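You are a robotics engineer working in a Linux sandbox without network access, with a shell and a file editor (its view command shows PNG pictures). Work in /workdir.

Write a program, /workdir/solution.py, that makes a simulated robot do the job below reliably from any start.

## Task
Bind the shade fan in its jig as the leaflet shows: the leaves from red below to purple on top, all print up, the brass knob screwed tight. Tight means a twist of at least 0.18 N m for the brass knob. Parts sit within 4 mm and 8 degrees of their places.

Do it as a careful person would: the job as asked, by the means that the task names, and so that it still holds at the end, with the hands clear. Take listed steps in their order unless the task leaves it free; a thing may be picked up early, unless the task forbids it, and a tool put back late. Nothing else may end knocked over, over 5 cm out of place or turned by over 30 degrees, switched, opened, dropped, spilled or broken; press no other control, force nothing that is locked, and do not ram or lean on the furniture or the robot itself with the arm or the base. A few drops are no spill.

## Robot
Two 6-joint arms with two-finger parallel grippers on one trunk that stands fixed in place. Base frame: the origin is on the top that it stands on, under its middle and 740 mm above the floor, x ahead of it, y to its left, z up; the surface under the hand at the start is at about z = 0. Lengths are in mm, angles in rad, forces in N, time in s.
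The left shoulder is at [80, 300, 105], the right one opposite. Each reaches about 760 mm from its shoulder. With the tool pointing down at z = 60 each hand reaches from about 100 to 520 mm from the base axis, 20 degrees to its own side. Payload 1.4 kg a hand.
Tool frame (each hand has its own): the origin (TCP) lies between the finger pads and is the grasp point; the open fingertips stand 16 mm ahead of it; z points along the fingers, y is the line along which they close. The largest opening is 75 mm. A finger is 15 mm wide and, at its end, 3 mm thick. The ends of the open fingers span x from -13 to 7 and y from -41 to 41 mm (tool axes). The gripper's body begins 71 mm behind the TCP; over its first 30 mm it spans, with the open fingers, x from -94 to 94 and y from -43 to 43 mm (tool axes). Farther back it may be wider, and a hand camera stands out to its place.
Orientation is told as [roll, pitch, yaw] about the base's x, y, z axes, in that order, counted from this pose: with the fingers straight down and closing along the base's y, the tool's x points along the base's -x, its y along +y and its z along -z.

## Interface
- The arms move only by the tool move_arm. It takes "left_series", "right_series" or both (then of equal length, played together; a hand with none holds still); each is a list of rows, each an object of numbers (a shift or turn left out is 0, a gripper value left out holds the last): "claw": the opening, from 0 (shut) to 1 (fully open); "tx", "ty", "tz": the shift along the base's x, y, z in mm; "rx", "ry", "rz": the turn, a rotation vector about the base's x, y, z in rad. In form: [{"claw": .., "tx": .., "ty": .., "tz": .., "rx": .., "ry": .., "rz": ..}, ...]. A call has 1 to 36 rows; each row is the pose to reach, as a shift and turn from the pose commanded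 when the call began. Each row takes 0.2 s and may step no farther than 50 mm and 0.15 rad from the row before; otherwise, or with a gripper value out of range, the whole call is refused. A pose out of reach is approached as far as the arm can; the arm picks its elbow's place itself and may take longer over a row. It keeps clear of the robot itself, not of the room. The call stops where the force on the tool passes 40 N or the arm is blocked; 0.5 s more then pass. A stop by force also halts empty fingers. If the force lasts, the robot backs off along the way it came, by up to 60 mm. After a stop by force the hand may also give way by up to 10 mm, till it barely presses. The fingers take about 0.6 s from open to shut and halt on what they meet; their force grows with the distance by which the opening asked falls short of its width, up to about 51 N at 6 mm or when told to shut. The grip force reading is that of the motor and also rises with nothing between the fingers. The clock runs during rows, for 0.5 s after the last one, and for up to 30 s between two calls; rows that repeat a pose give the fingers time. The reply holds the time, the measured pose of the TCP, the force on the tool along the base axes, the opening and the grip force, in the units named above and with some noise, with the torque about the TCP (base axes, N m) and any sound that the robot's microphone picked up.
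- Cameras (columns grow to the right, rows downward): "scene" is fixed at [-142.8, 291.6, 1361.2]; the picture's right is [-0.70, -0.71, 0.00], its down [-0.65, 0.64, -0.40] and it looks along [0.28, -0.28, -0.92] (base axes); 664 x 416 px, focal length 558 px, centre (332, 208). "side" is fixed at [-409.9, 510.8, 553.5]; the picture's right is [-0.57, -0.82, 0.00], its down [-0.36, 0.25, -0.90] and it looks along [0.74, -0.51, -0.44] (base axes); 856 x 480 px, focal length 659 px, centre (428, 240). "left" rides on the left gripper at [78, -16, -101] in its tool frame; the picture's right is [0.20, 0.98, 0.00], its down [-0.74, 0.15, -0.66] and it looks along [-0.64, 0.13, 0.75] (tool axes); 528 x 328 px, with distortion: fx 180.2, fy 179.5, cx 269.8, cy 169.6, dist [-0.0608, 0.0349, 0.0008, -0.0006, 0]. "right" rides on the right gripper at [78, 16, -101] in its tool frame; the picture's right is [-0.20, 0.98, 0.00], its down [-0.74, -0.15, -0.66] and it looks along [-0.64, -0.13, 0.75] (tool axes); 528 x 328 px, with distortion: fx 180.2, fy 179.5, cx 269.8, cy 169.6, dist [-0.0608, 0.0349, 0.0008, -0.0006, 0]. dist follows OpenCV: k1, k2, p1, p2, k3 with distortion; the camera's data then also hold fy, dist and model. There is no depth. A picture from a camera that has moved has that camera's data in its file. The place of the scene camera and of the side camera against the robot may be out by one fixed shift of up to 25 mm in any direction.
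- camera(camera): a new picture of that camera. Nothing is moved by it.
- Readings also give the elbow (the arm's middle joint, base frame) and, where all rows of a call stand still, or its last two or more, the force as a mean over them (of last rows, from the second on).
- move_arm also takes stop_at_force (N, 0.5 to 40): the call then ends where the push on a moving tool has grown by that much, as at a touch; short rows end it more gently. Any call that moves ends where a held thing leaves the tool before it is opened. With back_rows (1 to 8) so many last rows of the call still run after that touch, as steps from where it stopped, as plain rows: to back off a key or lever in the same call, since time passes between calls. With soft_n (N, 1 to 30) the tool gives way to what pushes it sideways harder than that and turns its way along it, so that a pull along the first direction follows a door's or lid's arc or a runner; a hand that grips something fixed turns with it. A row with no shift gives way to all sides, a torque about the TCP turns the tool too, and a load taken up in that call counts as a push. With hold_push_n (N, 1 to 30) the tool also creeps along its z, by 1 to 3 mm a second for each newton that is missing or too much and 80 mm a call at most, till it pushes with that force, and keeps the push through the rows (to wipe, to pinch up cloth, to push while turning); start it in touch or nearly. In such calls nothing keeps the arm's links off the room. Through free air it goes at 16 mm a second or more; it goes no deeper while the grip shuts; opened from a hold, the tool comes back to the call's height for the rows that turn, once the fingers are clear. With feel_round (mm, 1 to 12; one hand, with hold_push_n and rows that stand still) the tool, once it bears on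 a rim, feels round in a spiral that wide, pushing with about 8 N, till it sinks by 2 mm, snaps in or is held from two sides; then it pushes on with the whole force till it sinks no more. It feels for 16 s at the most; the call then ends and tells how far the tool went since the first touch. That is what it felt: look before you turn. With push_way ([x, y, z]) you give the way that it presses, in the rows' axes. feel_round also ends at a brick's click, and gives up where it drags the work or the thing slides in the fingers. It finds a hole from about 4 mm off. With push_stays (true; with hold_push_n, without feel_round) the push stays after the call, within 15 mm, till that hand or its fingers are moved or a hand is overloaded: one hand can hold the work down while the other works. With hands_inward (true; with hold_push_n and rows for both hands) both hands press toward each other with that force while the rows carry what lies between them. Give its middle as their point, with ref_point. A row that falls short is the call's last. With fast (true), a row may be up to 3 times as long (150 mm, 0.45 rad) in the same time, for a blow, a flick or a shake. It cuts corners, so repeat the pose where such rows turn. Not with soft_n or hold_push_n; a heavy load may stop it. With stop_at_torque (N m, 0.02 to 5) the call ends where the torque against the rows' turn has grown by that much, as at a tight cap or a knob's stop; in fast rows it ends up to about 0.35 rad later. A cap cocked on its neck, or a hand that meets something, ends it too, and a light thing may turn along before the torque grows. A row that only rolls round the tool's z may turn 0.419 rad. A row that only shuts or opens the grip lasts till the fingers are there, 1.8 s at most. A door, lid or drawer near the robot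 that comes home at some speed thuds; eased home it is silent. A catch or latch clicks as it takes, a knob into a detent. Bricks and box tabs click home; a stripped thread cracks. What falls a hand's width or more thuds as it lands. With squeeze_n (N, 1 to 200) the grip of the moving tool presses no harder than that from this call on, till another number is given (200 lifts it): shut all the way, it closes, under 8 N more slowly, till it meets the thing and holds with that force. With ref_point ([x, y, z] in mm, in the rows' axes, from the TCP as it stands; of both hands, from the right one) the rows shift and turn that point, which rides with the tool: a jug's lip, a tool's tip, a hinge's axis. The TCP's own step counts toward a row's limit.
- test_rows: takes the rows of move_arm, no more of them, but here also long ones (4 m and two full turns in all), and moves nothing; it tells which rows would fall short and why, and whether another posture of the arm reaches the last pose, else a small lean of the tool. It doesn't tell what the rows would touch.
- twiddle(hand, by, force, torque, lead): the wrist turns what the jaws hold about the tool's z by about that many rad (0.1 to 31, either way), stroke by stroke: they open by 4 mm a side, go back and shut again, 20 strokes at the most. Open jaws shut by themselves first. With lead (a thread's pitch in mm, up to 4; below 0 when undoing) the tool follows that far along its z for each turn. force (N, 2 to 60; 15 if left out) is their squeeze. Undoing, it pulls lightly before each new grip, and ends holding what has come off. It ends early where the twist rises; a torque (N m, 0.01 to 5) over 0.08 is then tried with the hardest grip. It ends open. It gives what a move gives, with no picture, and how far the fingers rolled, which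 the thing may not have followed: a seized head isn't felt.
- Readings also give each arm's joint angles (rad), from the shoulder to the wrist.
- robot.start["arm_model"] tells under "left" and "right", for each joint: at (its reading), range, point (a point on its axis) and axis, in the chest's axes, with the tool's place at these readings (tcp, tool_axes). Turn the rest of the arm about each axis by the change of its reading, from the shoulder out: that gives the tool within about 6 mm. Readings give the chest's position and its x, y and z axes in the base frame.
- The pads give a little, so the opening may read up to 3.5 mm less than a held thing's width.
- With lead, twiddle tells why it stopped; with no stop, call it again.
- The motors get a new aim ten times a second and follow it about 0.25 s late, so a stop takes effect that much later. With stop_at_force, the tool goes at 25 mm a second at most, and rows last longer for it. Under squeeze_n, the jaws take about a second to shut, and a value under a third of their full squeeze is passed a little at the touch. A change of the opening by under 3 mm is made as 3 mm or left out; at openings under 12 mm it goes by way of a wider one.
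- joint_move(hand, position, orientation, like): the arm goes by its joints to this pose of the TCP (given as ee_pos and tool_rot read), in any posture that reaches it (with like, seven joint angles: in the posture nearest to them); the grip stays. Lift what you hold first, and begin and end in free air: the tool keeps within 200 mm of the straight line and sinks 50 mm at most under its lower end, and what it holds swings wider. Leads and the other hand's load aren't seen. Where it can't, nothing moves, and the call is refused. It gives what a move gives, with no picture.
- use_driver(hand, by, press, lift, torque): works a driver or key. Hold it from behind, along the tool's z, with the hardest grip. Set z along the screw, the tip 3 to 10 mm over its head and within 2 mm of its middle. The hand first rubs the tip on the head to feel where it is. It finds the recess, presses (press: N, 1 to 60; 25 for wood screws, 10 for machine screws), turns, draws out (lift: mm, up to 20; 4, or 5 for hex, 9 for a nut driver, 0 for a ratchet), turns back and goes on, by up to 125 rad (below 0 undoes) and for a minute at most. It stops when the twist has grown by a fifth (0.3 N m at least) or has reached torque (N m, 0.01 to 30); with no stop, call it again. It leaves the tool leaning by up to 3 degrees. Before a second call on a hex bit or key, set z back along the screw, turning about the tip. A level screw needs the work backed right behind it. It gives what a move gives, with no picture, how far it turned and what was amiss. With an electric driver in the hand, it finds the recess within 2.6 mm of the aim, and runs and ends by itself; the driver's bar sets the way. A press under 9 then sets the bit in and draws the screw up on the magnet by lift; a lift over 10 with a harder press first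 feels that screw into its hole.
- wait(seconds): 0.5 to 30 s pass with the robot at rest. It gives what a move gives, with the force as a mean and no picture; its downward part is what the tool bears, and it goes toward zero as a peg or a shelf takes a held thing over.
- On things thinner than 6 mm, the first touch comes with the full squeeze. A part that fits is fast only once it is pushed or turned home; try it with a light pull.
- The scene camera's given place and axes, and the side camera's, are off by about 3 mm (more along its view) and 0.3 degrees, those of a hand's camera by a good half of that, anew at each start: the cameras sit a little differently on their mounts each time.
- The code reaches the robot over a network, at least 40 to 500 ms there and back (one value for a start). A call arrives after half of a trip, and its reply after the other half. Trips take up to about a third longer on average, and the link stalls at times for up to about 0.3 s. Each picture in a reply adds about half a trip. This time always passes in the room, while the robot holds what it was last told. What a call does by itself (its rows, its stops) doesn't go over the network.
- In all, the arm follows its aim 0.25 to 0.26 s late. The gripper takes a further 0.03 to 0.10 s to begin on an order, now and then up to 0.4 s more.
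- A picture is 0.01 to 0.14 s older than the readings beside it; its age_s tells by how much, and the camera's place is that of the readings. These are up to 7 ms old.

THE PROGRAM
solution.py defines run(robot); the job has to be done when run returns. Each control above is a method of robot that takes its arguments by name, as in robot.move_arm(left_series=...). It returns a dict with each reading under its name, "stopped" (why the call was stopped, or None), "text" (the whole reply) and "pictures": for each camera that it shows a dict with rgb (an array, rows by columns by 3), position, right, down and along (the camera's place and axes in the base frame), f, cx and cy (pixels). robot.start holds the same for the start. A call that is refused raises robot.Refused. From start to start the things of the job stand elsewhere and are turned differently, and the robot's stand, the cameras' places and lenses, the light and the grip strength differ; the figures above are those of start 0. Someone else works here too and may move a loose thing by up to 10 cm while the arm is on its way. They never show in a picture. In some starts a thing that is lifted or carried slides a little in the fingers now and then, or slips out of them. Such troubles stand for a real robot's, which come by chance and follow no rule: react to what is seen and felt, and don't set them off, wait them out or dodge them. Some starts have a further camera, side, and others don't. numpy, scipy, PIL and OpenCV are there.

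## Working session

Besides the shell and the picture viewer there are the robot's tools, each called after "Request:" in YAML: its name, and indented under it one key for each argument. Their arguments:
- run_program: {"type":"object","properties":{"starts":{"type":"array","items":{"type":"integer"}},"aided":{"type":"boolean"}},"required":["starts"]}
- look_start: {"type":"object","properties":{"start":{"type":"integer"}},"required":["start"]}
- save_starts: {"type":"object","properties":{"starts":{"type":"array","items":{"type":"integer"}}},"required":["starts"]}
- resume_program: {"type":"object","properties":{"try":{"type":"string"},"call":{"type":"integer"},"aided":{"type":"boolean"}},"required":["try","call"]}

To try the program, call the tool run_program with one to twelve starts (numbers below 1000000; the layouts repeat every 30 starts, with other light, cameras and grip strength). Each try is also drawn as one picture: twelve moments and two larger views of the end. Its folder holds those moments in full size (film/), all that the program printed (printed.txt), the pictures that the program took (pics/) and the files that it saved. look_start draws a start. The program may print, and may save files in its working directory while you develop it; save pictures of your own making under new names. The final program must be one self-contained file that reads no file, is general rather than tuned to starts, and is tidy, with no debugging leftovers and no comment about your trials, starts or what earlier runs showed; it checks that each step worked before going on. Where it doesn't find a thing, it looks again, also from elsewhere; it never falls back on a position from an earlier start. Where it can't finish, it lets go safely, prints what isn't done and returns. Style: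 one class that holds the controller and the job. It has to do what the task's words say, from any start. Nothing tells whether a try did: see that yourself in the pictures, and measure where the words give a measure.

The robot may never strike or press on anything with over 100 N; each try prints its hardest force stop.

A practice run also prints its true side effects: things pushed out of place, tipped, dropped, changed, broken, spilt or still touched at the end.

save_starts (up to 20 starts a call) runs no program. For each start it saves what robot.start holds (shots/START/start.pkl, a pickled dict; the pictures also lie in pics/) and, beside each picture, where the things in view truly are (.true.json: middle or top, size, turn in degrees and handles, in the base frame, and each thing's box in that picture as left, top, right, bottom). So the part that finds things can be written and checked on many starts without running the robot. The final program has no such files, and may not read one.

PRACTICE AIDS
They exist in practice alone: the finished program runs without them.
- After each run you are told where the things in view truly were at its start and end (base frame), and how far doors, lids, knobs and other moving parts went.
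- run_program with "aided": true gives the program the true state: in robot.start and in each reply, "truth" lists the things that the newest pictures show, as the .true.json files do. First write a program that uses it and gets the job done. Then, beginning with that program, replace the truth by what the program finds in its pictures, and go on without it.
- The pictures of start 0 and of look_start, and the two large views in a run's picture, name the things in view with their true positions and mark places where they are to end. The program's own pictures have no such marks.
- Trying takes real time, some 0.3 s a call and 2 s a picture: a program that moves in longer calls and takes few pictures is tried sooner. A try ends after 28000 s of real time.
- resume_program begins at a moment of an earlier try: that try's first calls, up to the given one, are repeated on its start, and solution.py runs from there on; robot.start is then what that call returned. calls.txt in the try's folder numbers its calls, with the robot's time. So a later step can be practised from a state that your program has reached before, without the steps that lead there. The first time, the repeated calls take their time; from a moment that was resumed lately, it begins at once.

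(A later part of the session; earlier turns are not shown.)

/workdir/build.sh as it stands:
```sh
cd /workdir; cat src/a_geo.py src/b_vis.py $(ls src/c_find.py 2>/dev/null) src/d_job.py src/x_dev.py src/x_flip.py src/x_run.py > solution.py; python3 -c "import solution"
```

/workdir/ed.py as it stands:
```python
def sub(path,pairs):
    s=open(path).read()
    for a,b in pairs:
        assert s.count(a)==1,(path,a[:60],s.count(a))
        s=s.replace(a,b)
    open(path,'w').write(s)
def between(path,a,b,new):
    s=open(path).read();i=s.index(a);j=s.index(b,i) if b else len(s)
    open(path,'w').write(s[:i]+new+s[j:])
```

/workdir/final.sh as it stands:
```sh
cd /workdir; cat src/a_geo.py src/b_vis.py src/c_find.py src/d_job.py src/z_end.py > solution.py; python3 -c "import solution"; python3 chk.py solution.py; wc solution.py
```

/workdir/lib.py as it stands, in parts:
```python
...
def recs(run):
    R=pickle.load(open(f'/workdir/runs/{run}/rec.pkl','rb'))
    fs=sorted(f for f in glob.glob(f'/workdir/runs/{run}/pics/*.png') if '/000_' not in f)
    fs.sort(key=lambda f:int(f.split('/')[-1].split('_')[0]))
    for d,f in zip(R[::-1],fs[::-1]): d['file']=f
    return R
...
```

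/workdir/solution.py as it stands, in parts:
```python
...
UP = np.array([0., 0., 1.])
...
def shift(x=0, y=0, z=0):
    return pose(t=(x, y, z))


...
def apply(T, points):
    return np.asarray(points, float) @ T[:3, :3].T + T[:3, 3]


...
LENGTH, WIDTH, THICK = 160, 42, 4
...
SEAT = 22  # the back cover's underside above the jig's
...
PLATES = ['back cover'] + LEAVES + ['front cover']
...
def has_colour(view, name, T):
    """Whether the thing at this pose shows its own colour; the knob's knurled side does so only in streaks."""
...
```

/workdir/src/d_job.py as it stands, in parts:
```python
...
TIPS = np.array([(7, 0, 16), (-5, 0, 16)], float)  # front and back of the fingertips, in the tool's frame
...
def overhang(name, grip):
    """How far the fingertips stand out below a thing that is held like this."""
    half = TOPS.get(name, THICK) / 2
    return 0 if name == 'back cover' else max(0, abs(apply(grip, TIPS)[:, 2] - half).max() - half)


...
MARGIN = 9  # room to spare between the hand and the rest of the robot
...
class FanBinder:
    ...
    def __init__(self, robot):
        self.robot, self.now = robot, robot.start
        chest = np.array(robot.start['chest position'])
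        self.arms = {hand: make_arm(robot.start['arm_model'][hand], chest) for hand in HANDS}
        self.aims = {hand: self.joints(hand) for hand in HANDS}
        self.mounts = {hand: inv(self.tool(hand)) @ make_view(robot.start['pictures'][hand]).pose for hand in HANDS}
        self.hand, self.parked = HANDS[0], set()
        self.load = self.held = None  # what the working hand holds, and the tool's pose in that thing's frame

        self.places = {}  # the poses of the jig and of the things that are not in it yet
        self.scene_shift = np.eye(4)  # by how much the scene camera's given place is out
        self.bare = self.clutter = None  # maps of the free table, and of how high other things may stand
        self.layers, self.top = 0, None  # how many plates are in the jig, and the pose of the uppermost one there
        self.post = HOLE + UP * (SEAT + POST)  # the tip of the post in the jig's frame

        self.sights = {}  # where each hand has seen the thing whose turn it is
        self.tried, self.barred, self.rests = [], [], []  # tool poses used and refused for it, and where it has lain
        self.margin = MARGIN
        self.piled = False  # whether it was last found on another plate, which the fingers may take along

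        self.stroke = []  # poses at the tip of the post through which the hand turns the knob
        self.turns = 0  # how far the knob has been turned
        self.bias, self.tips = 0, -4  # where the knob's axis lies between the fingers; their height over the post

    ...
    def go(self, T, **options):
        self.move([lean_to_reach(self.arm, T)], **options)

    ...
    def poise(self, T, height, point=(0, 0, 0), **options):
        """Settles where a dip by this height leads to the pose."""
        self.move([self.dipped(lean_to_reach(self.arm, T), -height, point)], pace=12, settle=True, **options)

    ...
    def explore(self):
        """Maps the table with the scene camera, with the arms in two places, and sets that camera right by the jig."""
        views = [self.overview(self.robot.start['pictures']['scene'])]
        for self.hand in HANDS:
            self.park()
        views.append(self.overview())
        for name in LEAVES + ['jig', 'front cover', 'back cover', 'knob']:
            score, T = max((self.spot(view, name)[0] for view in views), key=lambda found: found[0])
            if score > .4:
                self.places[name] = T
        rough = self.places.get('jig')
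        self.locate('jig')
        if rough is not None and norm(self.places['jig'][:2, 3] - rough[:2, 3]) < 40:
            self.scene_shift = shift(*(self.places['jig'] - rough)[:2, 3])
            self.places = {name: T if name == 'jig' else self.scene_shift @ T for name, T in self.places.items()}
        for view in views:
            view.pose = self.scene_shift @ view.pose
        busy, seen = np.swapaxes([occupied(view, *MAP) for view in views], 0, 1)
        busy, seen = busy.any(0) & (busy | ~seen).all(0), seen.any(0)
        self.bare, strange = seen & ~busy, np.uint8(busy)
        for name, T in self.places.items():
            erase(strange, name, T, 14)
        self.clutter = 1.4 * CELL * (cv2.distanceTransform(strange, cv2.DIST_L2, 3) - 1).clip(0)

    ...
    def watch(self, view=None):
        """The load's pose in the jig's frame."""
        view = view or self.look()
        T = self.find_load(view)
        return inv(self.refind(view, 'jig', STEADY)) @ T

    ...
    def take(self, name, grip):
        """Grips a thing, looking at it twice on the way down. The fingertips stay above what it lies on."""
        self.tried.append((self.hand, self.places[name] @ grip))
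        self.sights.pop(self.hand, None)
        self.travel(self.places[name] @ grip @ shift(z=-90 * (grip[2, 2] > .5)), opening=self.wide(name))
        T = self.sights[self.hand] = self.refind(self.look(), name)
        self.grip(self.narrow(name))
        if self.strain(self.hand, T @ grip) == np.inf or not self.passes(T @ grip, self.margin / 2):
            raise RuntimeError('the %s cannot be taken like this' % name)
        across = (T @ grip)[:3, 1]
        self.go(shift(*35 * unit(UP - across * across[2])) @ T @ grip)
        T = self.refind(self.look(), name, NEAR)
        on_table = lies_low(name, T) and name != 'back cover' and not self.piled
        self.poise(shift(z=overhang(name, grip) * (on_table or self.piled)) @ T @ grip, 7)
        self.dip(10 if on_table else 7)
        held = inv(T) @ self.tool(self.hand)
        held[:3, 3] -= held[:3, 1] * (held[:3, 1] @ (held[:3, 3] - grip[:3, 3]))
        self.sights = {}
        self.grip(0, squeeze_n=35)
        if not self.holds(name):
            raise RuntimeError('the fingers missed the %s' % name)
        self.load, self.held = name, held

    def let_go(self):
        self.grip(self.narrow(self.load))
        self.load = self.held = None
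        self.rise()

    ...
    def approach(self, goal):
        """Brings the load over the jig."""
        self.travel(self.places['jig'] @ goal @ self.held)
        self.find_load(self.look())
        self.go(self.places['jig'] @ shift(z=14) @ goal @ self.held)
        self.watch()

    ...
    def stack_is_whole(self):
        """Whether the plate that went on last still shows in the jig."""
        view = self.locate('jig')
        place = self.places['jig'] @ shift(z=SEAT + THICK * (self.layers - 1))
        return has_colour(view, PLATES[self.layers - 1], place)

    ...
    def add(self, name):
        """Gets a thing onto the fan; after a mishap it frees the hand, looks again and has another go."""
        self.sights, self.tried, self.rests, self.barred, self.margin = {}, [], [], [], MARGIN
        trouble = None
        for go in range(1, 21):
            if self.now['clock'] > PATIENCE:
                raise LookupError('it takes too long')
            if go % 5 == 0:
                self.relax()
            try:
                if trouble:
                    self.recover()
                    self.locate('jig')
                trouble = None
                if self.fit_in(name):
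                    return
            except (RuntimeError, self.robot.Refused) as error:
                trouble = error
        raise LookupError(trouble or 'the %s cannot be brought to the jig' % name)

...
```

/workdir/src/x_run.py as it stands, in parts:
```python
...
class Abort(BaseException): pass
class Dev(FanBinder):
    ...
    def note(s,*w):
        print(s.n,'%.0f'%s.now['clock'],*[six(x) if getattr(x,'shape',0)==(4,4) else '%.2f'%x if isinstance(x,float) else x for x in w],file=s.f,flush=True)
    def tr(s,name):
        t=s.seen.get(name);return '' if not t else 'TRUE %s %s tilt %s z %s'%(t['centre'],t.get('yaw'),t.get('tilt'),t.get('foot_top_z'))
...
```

```bash
cd /workdir && python3 - <<'E'
from ed import sub
sub('src/d_job.py',[
('''        self.poise(shift(z=overhang(name, grip) * (on_table or self.piled)) @ T @ grip, 7)
''','''        height = overhang(name, grip) + 1 if self.piled else overhang(name, grip) * on_table
        self.poise(shift(z=height) @ T @ grip, 7)
'''),
('''        return has_colour(view, PLATES[self.layers - 1], place)''','''        return not self.layers or has_colour(view, PLATES[self.layers - 1], place)'''),
])
E
sh final.sh; cp solution.py old/final037.py; rm -rf old/src037; cp -r src old/src037
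sh build.sh; cat >> solution.py <<'E'

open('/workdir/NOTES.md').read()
ABORT=1020;INJECT=0;SPOIL=False
_Dev=Dev
class Dev(_Dev):
    forced=False;deep=False
    def lay_plate(s):
        if s.load=='orange' and not s.forced:
            s.forced=True;s.deep=s.places['jig'][0,3]>280
            s.approach(shift(x=22,z=s.post[2]))
            s.go(s.places['jig']@shift(22,0,s.post[2]+3)@s.held,settle=True);s.watch()
            s.go(s.places['jig']@shift(22,0,SEAT+THICK*s.layers+8)@s.held,pace=6);s.events.append('FORCED');return
        super().lay_plate()
    def take(s,name,grip):
        s.note('PILED',s.piled,s.layers)
        if s.piled and s.deep:
            s.deep=False;s.piled=False;s.events.append('DEEP')
            try: return super().take(name,grip)
            finally: s.piled=True
        super().take(name,grip)
    def stack_is_whole(s):
        r=super().stack_is_whole();s.events.append('whole %s'%r);s.note('WHOLE',r,s.layers,s.tr('red'),s.tr('orange'));return r
    def add(s,name):
        if s.layers>=3: raise Abort()
        super().add(name)
_run=run
def run(robot):
    _run(robot)
    raise SystemError('end of test')
E
python3 -c "import solution"; sed -n '/def fit_in/,/def recover/p' src/d_job.py
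```

```text
UNUSED __init__
attr never read set() attr never set set()
no docstring: ['__init__']
 1731 11618 86825 solution.py
    def fit_in(self, name):
        """One go at a thing; tells whether its turn is over, or it has only been put down to be taken anew.

        A plate that lies astray on the stack is put down, so that the stack can be checked. If the plate
        below has come out with it, that one is uncovered and has its turn again."""
        threaded = self.turns >= CAUGHT or self.sits_on_post(self.locate(name), name)
        if threaded and name == 'knob':
            self.use(max(HANDS, key=lambda hand: len(self.sweep(hand, grip_at((0, 0, 0), 0, 0, 16)))))
            self.screw_knob(True)
            return True
        self.sights = {hand: T for hand, T in self.sights.items() if norm((T - self.places[name])[:3, 3]) < 45}
        self.sights.setdefault(self.hand, self.places[name])
        astray = 0 < self.layers < self.filled()
        covers = self.piled and not astray and not self.stack_is_whole()
        if covers:
            self.places.setdefault(PLATES[self.layers - 1], self.places[name] @ shift(z=-THICK))
        grip, direct = self.plan(name)
        self.piled = covers or astray and not (threaded and direct)
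        direct = direct and not self.piled
        self.rests += [self.places[name]] * (1 if direct else 3)
        if direct:
            self.survey(name, grip)
        self.take(name, grip)
        if threaded and direct:
            self.ease_plate()
        else:
            self.rise()
            self.find_load(self.look())
            if not (direct and self.can_place()):
                self.put_down()
                self.layers -= int(covers)
                return covers
            if name == 'knob':
                self.start_knob()
                self.screw_knob(False)
                return True
            self.seat_cover() if name == 'back cover' else self.lay_plate()
        self.places[name] = self.places['jig'] @ shift(z=SEAT + THICK * self.layers)
        self.let_go()
        self.check_plate(name, self.goal(name, self.hand, grip) @ grip)
        del self.places[name]
        self.layers += 1
        return True

    def recover(self):
```

Request:
run_program:
  starts: [2165,2168,2178,2160,2163]
  aided: true

```text
start 2165: the program crashed; ended at 577 s after 373 calls; force stops 0; side effects: none; picture: runs/037_start2165/film.png
truly, at the start (base frame, mm): binding jig middle [305.0, -170.0, 32.0], turned -90.0 degrees; back cover middle [182.0, -127.0, 22.0], turned 53.0 degrees; red shade leaf middle [362.0, 50.0, 16.0], turned -97.0 degrees; orange shade leaf middle [336.0, -439.0, 16.0], turned -90.0 degrees; yellow shade leaf middle [188.0, -437.0, 16.0], turned -89.0 degrees; green shade leaf middle [288.0, 58.0, 16.0], turned -95.0 degrees; teal shade leaf middle [141.0, 73.0, 16.0], turned -94.0 degrees; blue shade leaf middle [262.0, -438.0, 16.0], turned -94.0 degrees; purple shade leaf middle [410.0,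 -440.0, 16.0], turned -92.0 degrees; front cover middle [215.0, 65.0, 16.0], turned -98.0 degrees; brass knob middle [153.0, -82.0, 7.0], turned 6.0 degrees; tape cuttings box middle [575.0, 285.0, 35.0], turned -90.0 degrees; leaf rest middle [299.0, -438.0, 7.0], turned -91.0 degrees; leaf rest middle [251.0, 62.0, 7.0], turned -96.0 degrees; teal t-shirt middle [429.0, -900.0, 2.0], its own corners (two of the hem, then the upper outer ends) [[660.0, -1067.0, 2.0], [660.0, -734.0, 2.0], [314.0, -648.0, 3.0], [314.0, -1152.0, 3.0]], the middle of its top edge [226.0, -900.0, 2.0], 100% lying open; dye lot cards box middle [615.0, -515.0, 30.0], turned -90.0 degrees
truly, at the end (base frame, mm): binding jig middle [305.0, -170.0, 32.0], turned -90.0 degrees; back cover middle [443.0, -601.0, 22.0], turned 178.0 degrees; red shade leaf middle [219.0, -238.0, 2.0], turned -93.0 degrees; orange shade leaf middle [218.0, -263.0, 6.0], turned -93.0 degrees; yellow shade leaf middle [188.0, -437.0, 16.0], turned -89.0 degrees; green shade leaf middle [288.0, 58.0, 16.0], turned -95.0 degrees; teal shade leaf middle [141.0, 73.0, 16.0], turned -94.0 degrees; blue shade leaf middle [262.0, -438.0, 16.0], turned -94.0 degrees; purple shade leaf middle [410.0, -440.0, 16.0], turned -92.0 degrees; front cover middle [215.0, 65.0, 16.0], turned -98.0 degrees; brass knob middle [153.0, -82.0, 7.0], turned 6.0 degrees; leaf rest middle [299.0, -438.0, 7.0], turned -91.0 degrees; tape cuttings box middle [575.0, 285.0, 35.0], turned -90.0 degrees
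ABORTED
layers 1 wall 1021 cpu 146 ['FORCED', 'orange: nge does not lie right', 'DEEP', 'put orange', 'whole False', 'put orange', 'red:  stopped: out of reach'] 7
Traceback (most recent call last):
  File "solution.py", line 1915, in run
    raise SystemError('end of test')
SystemError: end of test

start 2168: the program crashed; ended at 397 s after 240 calls; force stops 0; side effects: none; picture: runs/037_start2168/film.png
truly, at the start (base frame, mm): binding jig middle [305.0, -220.0, 32.0], turned -90.0 degrees; back cover middle [415.0, -291.0, 36.0], turned 66.0 degrees; red shade leaf middle [409.0, -15.0, 16.0], turned -103.0 degrees; orange shade leaf middle [320.0, -490.0, 16.0], turned -86.0 degrees; yellow shade leaf middle [172.0, -498.0, 16.0], turned -85.0 degrees; green shade leaf middle [337.0, 0.0, 16.0], turned -101.0 degrees; teal shade leaf middle [192.0, 30.0, 16.0], turned -100.0 degrees; blue shade leaf middle [246.0, -494.0, 16.0], turned -90.0 degrees; purple shade leaf middle [394.0, -486.0, 16.0], turned -88.0 degrees; front cover middle [264.0, 15.0, 16.0], turned -104.0 degrees; brass knob middle [454.0, -133.0, 7.0], turned -100.0 degrees; cover rest middle [406.0, -231.0, 7.0], turned -92.0 degrees; tape cuttings box middle [575.0, 235.0, 35.0], turned -90.0 degrees; leaflet middle [606.0, -238.0, 133.0], turned -89.0 degrees; leaf rest middle [283.0, -492.0, 7.0], turned -87.0 degrees; leaf rest middle [301.0, 8.0, 7.0], turned -102.0 degrees
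truly, at the end (base frame, mm): binding jig middle [305.0, -220.0, 32.0], turned -90.0 degrees; back cover middle [304.0, -221.0, 44.0], turned -90.0 degrees; red shade leaf middle [304.0, -221.0, 28.0], turned -90.0 degrees; orange shade leaf middle [305.0, -221.0, 32.0], turned -90.0 degrees; yellow shade leaf middle [172.0, -498.0, 16.0], turned -85.0 degrees; green shade leaf middle [337.0, 0.0, 16.0], turned -101.0 degrees; teal shade leaf middle [192.0, 30.0, 16.0], turned -100.0 degrees; blue shade leaf middle [246.0, -494.0, 16.0], turned -90.0 degrees; purple shade leaf middle [394.0, -486.0, 16.0], turned -88.0 degrees; front cover middle [264.0, 15.0, 16.0], turned -104.0 degrees; brass knob middle [454.0, -133.0, 7.0], turned -100.0 degrees; cover rest middle [406.0, -231.0, 7.0], turned -92.0 degrees; leaf rest middle [300.0, 8.0, 7.0], turned -102.0 degrees; leaf rest middle [283.0, -492.0, 7.0], turned -87.0 degrees; leaflet middle [606.0, -238.0, 133.0], turned -89.0 degrees
ABORTED
layers 3 wall 714 cpu 53 ['FORCED', 'orange: nge does not lie right', 'DEEP', 'orange: s now the measured one', 'put orange', 'whole True'] 6
Traceback (most recent call last):
  File "solution.py", line 1915, in run
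    raise SystemError('end of test')
SystemError: end of test

start 2178: the program crashed; ended at 565 s after 276 calls; force stops 0; side effects: none; picture: runs/037_start2178/film.png
truly, at the start (base frame, mm): binding jig middle [305.0, -120.0, 32.0], turned -90.0 degrees; back cover middle [446.0, -50.0, 34.0], turned 67.0 degrees; red shade leaf middle [407.0, 130.0, 16.0], turned -99.0 degrees; orange shade leaf middle [364.0, -387.0, 16.0], turned -88.0 degrees; yellow shade leaf middle [216.0, -390.0, 16.0], turned -87.0 degrees; green shade leaf middle [334.0, 141.0, 16.0], turned -97.0 degrees; teal shade leaf middle [188.0, 163.0, 16.0], turned -96.0 degrees; blue shade leaf middle [290.0, -389.0, 16.0], turned -92.0 degrees; purple shade leaf middle [438.0, -385.0, 16.0], turned -90.0 degrees; front cover middle [261.0, 152.0, 16.0], turned -100.0 degrees; brass knob middle [119.0, -224.0, 7.0], turned -79.0 degrees; leaf rest middle [327.0, -388.0, 7.0], turned -89.0 degrees; tape cuttings box middle [575.0, 335.0, 35.0], turned -90.0 degrees; leaf rest middle [297.0, 146.0, 7.0], turned -98.0 degrees; cover rest middle [407.0, -73.0, 7.0], turned -88.0 degrees; leaflet middle [609.0, -120.0, 133.0], turned -90.0 degrees
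truly, at the end (base frame, mm): binding jig middle [305.0, -120.0, 32.0], turned -90.0 degrees; back cover middle [199.0, -123.0, 22.0], turned -89.0 degrees; red shade leaf middle [123.0, -61.0, 2.0], turned -119.0 degrees; orange shade leaf middle [112.0, -81.0, 6.0], turned -120.0 degrees; yellow shade leaf middle [216.0, -390.0, 16.0], turned -87.0 degrees; green shade leaf middle [334.0, 141.0, 16.0], turned -97.0 degrees; teal shade leaf middle [188.0, 163.0, 16.0], turned -96.0 degrees; blue shade leaf middle [290.0, -389.0, 16.0], turned -92.0 degrees; purple shade leaf middle [438.0, -385.0, 16.0], turned -90.0 degrees; front cover middle [261.0, 152.0, 16.0], turned -100.0 degrees; brass knob middle [119.0, -224.0, 7.0], turned -79.0 degrees; leaf rest middle [327.0, -388.0, 7.0], turned -89.0 degrees
Not done: red, orange, yellow, green, teal, blue, purple, front cover, knob (the red is nowhere to be seen).
layers 1 wall 965 cpu 153 ['FORCED', 'orange: nge does not lie right', 'DEEP', 'put orange', 'whole False', 'put orange', 'red:  is nowhere to be seen'] 7
Traceback (most recent call last):
  File "solution.py", line 1915, in run
    raise SystemError('end of test')
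SystemError: end of test

start 2160: the program crashed; ended at 396 s after 214 calls; force stops 0; side effects: none; picture: runs/037_start2160/film.png
truly, at the start (base frame, mm): binding jig middle [237.0, -124.0, 32.0], turned 168.0 degrees; back cover middle [452.0, -86.0, 36.0], turned -94.0 degrees; red shade leaf middle [352.0, 118.0, 16.0], turned -93.0 degrees; orange shade leaf middle [362.0, -383.0, 16.0], turned -110.0 degrees; yellow shade leaf middle [223.0, -331.0, 16.0], turned -109.0 degrees; green shade leaf middle [278.0, 121.0, 16.0], turned -91.0 degrees; teal shade leaf middle [130.0, 126.0, 16.0], turned -90.0 degrees; blue shade leaf middle [293.0, -357.0, 16.0], turned -114.0 degrees; purple shade leaf middle [431.0, -409.0, 16.0], turned -112.0 degrees; front cover middle [204.0, 123.0, 16.0], turned -94.0 degrees; brass knob middle [328.0, 0.0, 7.0], turned -60.0 degrees; leaf rest middle [327.0, -370.0, 7.0], turned -111.0 degrees; tape cuttings box middle [575.0, 335.0, 35.0], turned -90.0 degrees; cover rest middle [452.0, -86.0, 7.0], turned -94.0 degrees; leaf rest middle [241.0, 122.0, 7.0], turned -92.0 degrees; leaflet middle [612.0, -141.0, 133.0], turned -91.0 degrees
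truly, at the end (base frame, mm): binding jig middle [237.0, -124.0, 32.0], turned 168.0 degrees; back cover middle [236.0, -124.0, 44.0], turned 168.0 degrees; red shade leaf middle [236.0, -124.0, 28.0], turned 167.0 degrees; orange shade leaf middle [236.0, -125.0, 32.0], turned 168.0 degrees; yellow shade leaf middle [223.0, -331.0, 16.0], turned -109.0 degrees; green shade leaf middle [278.0, 121.0, 16.0], turned -91.0 degrees; teal shade leaf middle [130.0, 126.0, 16.0], turned -90.0 degrees; blue shade leaf middle [293.0, -357.0, 16.0], turned -114.0 degrees; purple shade leaf middle [431.0, -409.0, 16.0], turned -112.0 degrees; front cover middle [204.0, 123.0, 16.0], turned -94.0 degrees; brass knob middle [328.0, 0.0, 7.0], turned -60.0 degrees; cover rest middle [452.0, -86.0, 7.0], turned -94.0 degrees; leaf rest middle [241.0, 122.0, 7.0], turned -92.0 degrees; leaf rest middle [327.0, -370.0, 7.0], turned -111.0 degrees; leaflet middle [612.0, -141.0, 133.0], turned -91.0 degrees
ABORTED
layers 3 wall 681 cpu 44 ['FORCED', 'orange: nge does not lie right', 'put orange', 'whole True'] 4
Traceback (most recent call last):
  File "solution.py", line 1915, in run
    raise SystemError('end of test')
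SystemError: end of test

start 2163: the program crashed; ended at 503 s after 303 calls; force stops 0; side effects: none; picture: runs/037_start2163/film.png
truly, at the start (base frame, mm): binding jig middle [229.0, -180.0, 32.0], turned 159.0 degrees; back cover middle [448.0, -237.0, 29.0], turned -112.0 degrees; red shade leaf middle [415.0, 33.0, 16.0], turned -83.0 degrees; orange shade leaf middle [349.0, -389.0, 16.0], turned -93.0 degrees; yellow shade leaf middle [202.0, -378.0, 16.0], turned -92.0 degrees; green shade leaf middle [342.0, 23.0, 16.0], turned -81.0 degrees; teal shade leaf middle [195.0, 3.0, 16.0], turned -80.0 degrees; blue shade leaf middle [275.0, -383.0, 16.0], turned -97.0 degrees; purple shade leaf middle [423.0, -395.0, 16.0], turned -95.0 degrees; front cover middle [268.0, 13.0, 16.0], turned -84.0 degrees; brass knob middle [256.0, -560.0, 7.0], turned 151.0 degrees; leaf rest middle [312.0, -386.0, 7.0], turned -94.0 degrees; cover rest middle [414.0, -158.0, 7.0], turned -94.0 degrees; tape cuttings box middle [575.0, 235.0, 35.0], turned -90.0 degrees; leaflet middle [619.0, -212.0, 133.0], turned -90.0 degrees; leaf rest middle [305.0, 18.0, 7.0], turned -82.0 degrees
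truly, at the end (base frame, mm): binding jig middle [229.0, -180.0, 32.0], turned 159.0 degrees; back cover middle [230.0, -180.0, 44.0], turned 158.0 degrees; red shade leaf middle [121.0, -592.0, 2.0], turned 152.0 degrees; orange shade leaf middle [102.0, -582.0, 6.0], turned 152.0 degrees; yellow shade leaf middle [202.0, -378.0, 16.0], turned -92.0 degrees; green shade leaf middle [342.0, 23.0, 16.0], turned -81.0 degrees; teal shade leaf middle [195.0, 3.0, 16.0], turned -80.0 degrees; blue shade leaf middle [276.0, -383.0, 16.0], turned -97.0 degrees; purple shade leaf middle [423.0, -395.0, 16.0], turned -95.0 degrees; front cover middle [268.0, 13.0, 16.0], turned -84.0 degrees; brass knob middle [256.0, -560.0, 7.0], turned 151.0 degrees; leaf rest middle [313.0, -386.0, 7.0], turned -94.0 degrees
Not done: red, orange, yellow, green, teal, blue, purple, front cover, knob (the red is nowhere to be seen).
layers 1 wall 886 cpu 135 ['put back cover', 'FORCED', 'orange: nge does not lie right', 'put orange', 'whole False', 'put orange', 'red:  is nowhere to be seen'] 7
Traceback (most recent call last):
  File "solution.py", line 1915, in run
    raise SystemError('end of test')
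SystemError: end of test
```

```bash
cd /workdir && cp old/final036.py solution.py; cat > f25.py <<'E'
exec(open('lib.py').read());exec(open('src/d_job.py').read())
np.set_printoptions(precision=1)
for r in sorted(glob.glob('runs/037_*')):
    run=r[5:];R=recs(run)
    L=[l.split() for l in open(r+'/log.txt')]
    ns=[int(l[0]) for l in L if len(l)>3 and l[2]=='PILED' and l[3]=='True']
    for n in ns:
        i=next((i for i,d in enumerate(R) if d['n']>n and d['load']),None)
        if i is None or i+1>=len(R): continue
        a,b,c=R[i-1],R[i],R[i+1]
        f=[f for f in a['fits'] if f['name']=='orange'][-1]
        t=a['truth'].get('orange',{})
        print(run[-4:],n,'fit z %.1f share %.2f'%(apply(f['pose'],UP*2)[2],f['share']),'true',t.get('centre'),t.get('tilt'),'tilt %.0f'%np.degrees(np.arcsin(b['held'][2,0])),'tips by fit %.1f'%apply(b['held'],TIPS)[:,2].min(),'tips seen after lift %.1f'%apply(c['held'],TIPS)[:,2].min() if c['held'] is not None else None,'red',b['truth'].get('red',{}).get('centre'))
E
python3 f25.py; grep -h -E "TROUBLE|STOPPED" runs/037_*/log.txt | cut -c1-170
```

```text
2160 151 fit z 34.4 share 0.87 true [216.0, -119.0, 34.0] 2 tilt 0 tips by fit 0.3 tips seen after lift -0.5 red [236.0, -124.0, 28.0]
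2163 177 fit z 29.6 share 0.85 true [209.0, -171.0, 34.0] 2 tilt 0 tips by fit 1.5 tips seen after lift 0.9 red [229.0, -181.0, 116.0]
2163 205 fit z 4.6 share 0.88 true [143.0, -499.0, 6.0] 0 tilt 0 tips by fit 1.6 tips seen after lift 0.2 red [162.0, -511.0, 112.0]
2165 151 fit z 33.0 share 0.72 true [306.0, -195.0, 35.0] 6 tilt 0 tips by fit -5.9 tips seen after lift -7.1 red [305.0, -171.0, 116.0]
2165 179 fit z 9.2 share 0.82 true [419.0, -600.0, 10.0] 0 tilt -5 tips by fit 1.4 tips seen after lift -0.9 red [444.0, -602.0, 114.0]
2168 141 fit z 36.7 share 0.63 true [302.0, -244.0, 35.0] 174 tilt 40 tips by fit -2.6 tips seen after lift -1.5 red [304.0, -220.0, 28.0]
2168 170 fit z 36.7 share 0.63 true [302.0, -244.0, 35.0] 174 tilt 40 tips by fit -2.6 tips seen after lift -1.5 red [304.0, -220.0, 28.0]
2178 131 fit z 32.9 share 0.79 true [305.0, -142.0, 34.0] 2 tilt 0 tips by fit -4.5 tips seen after lift -7.9 red [309.0, -117.0, 115.0]
2178 159 fit z 9.0 share 0.90 true [197.0, -144.0, 10.0] 0 tilt 0 tips by fit 0.5 tips seen after lift -0.2 red [200.0, -121.0, 113.0]
139 276 TROUBLE orange RuntimeError('the orange does not lie right') @ ['check_plate', 'check_plate']
165 254 TROUBLE orange RuntimeError('the orange does not lie right') @ ['check_plate', 'check_plate']
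298 492 TROUBLE red LookupError('the red is nowhere to be seen') @ ['locate', 'locate']
139 239 TROUBLE orange RuntimeError('the orange does not lie right') @ ['check_plate', 'check_plate']
289 548 TROUBLE red RuntimeError('the arm stopped: out of reach') @ ['locate', 'locate', 'hover', 'travel', 'move', 'move', 'play', 'play']
317 558 TROUBLE recover RuntimeError('the arm stopped: out of reach')
345 568 TROUBLE recover RuntimeError('the arm stopped: out of reach')
373 577 TROUBLE recover RuntimeError('the arm stopped: out of reach')
129 221 TROUBLE orange RuntimeError('the orange does not lie right') @ ['check_plate', 'check_plate']
151 251 STOPPED move_arm stopped in row 4 (right hand): the held thing left the tool; the commanded pose is now the measured one
151 253 TROUBLE orange RuntimeError('the arm stopped: stopped in row 4 (right hand): the held thing left the tool; the commanded pose is now the measured one') @ ['rise',
119 210 TROUBLE orange RuntimeError('the orange does not lie right') @ ['check_plate', 'check_plate']
271 555 TROUBLE red LookupError('the red is nowhere to be seen') @ ['locate', 'locate']
```

```bash
cd /workdir && python3 - <<'E'
from ed import sub
sub('src/d_job.py',[
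('''        height = overhang(name, grip) + 1 if self.piled else overhang(name, grip) * on_table
''','''        height = max(0, overhang(name, grip) + 3 - self.pinches) if self.piled else overhang(name, grip) * on_table
        self.pinches += int(self.piled)
'''),
('''        """Grips a thing, looking at it twice on the way down. The fingertips stay above what it lies on."""''',
'''        """Grips a thing, looking at it twice on the way down; one on a pile only just, and deeper with each try."""'''),
('''which the fingers may take along
''','''which the fingers may take along
        self.pinches = 0  # how often they have tried to get it off there
'''),
('''                self.places[name] = T
                return self.let_go()
''','''                self.places[name], self.pinches = T, 0
                return self.let_go()
'''),
('''        self.sights, self.tried, self.rests, self.barred, self.margin = {}, [], [], [], MARGIN
        trouble = None
''','''        self.sights, self.tried, self.rests, self.barred, self.margin = {}, [], [], [], MARGIN
        trouble, self.pinches = None, 0
'''),
])
E
sh final.sh; cp solution.py old/final038.py; rm -rf old/src038; cp -r src old/src038; diff old/final036.py solution.py; grep -n -E "pickle|open\(|Dev|INJECT" solution.py
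```

```text
UNUSED __init__
attr never read set() attr never set set()
no docstring: ['__init__']
 1733 11645 87004 solution.py
778a779,784
> def erase(grid, name, T, margin):
>     """Clears a thing's outline, with this margin, from a map of the table."""
>     outline = apply(T, body_of(name) + margin * np.sign(body_of(name)))[:, :2]
>     cv2.fillConvexPoly(grid, cv2.convexHull(np.int32((outline - MAP[0]) / CELL)[:, ::-1].copy()), 0)
> 
> 
805a812,813
>         self.piled = False  # whether it was last found on another plate, which the fingers may take along
>         self.pinches = 0  # how often they have tried to get it off there
1055,1056c1063
<             outline = apply(T, body_of(name) + 14 * np.sign(body_of(name)))[:, :2]
<             cv2.fillConvexPoly(strange, cv2.convexHull(np.int32((outline - MAP[0]) / CELL)[:, ::-1].copy()), 0)
---
>             erase(strange, name, T, 14)
1268c1275,1278
<         room = cv2.distanceTransform(np.uint8(self.bare & ~(busy & seen)), cv2.DIST_L2, 3) * CELL
---
>         free = np.uint8(self.bare & ~(busy & seen))
>         for other in set(self.places) - {name}:
>             erase(free, other, self.places[other], 0)
>         room = cv2.distanceTransform(free, cv2.DIST_L2, 3) * CELL
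1281c1291
<         if origin[2, 2] > .997 and origin[2, 3] < 21 and norm((origin - jig)[:2, 3]) > 90:
---
>         if origin[2, 2] > .997 and origin[2, 3] < 21 and norm((origin - jig)[:2, 3]) > 90 and not self.piled:
1300c1310
<         """Grips a thing, looking at it twice on the way down."""
---
>         """Grips a thing, looking at it twice on the way down; one on a pile only just, and deeper with each try."""
1311,1312c1321,1324
<         on_table = lies_low(name, T) and name != 'back cover'
<         self.poise(shift(z=overhang(name, grip) * on_table) @ T @ grip, 7)
---
>         on_table = lies_low(name, T) and name != 'back cover' and not self.piled
>         height = max(0, overhang(name, grip) + 3 - self.pinches) if self.piled else overhang(name, grip) * on_table
>         self.pinches += int(self.piled)
>         self.poise(shift(z=height) @ T @ grip, 7)
1342c1354
<                 self.places[name] = T
---
>                 self.places[name], self.pinches = T, 0
1617a1630,1635
>     def stack_is_whole(self):
>         """Whether the plate that went on last still shows in the jig."""
>         view = self.locate('jig')
>         place = self.places['jig'] @ shift(z=SEAT + THICK * (self.layers - 1))
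>         return not self.layers or has_colour(view, PLATES[self.layers - 1], place)
> 
1619c1637,1640
<         """One go at a thing; tells whether it is in, or has only been put down within better reach."""
---
>         """One go at a thing; tells whether its turn is over, or it has only been put down to be taken anew.
> 
>         A plate that lies astray on the stack is put down, so that the stack can be checked. If the plate
>         below has come out with it, that one is uncovered and has its turn again."""
1626a1648,1651
>         astray = 0 < self.layers < self.filled()
>         covers = self.piled and not astray and not self.stack_is_whole()
>         if covers:
>             self.places.setdefault(PLATES[self.layers - 1], self.places[name] @ shift(z=-THICK))
1627a1653,1654
>         self.piled = covers or astray and not (threaded and direct)
>         direct = direct and not self.piled
1639c1666,1667
<                 return False
---
>                 self.layers -= int(covers)
>                 return covers
1669c1697
<         trouble = None
---
>         trouble, self.pinches = None, 0
1690,1691c1718,1720
<             for name in PLATES + ['knob']:
<                 self.add(name)
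---
>             while self.layers < len(PLATES):
>                 self.add(PLATES[self.layers])
>             self.add('knob')
```

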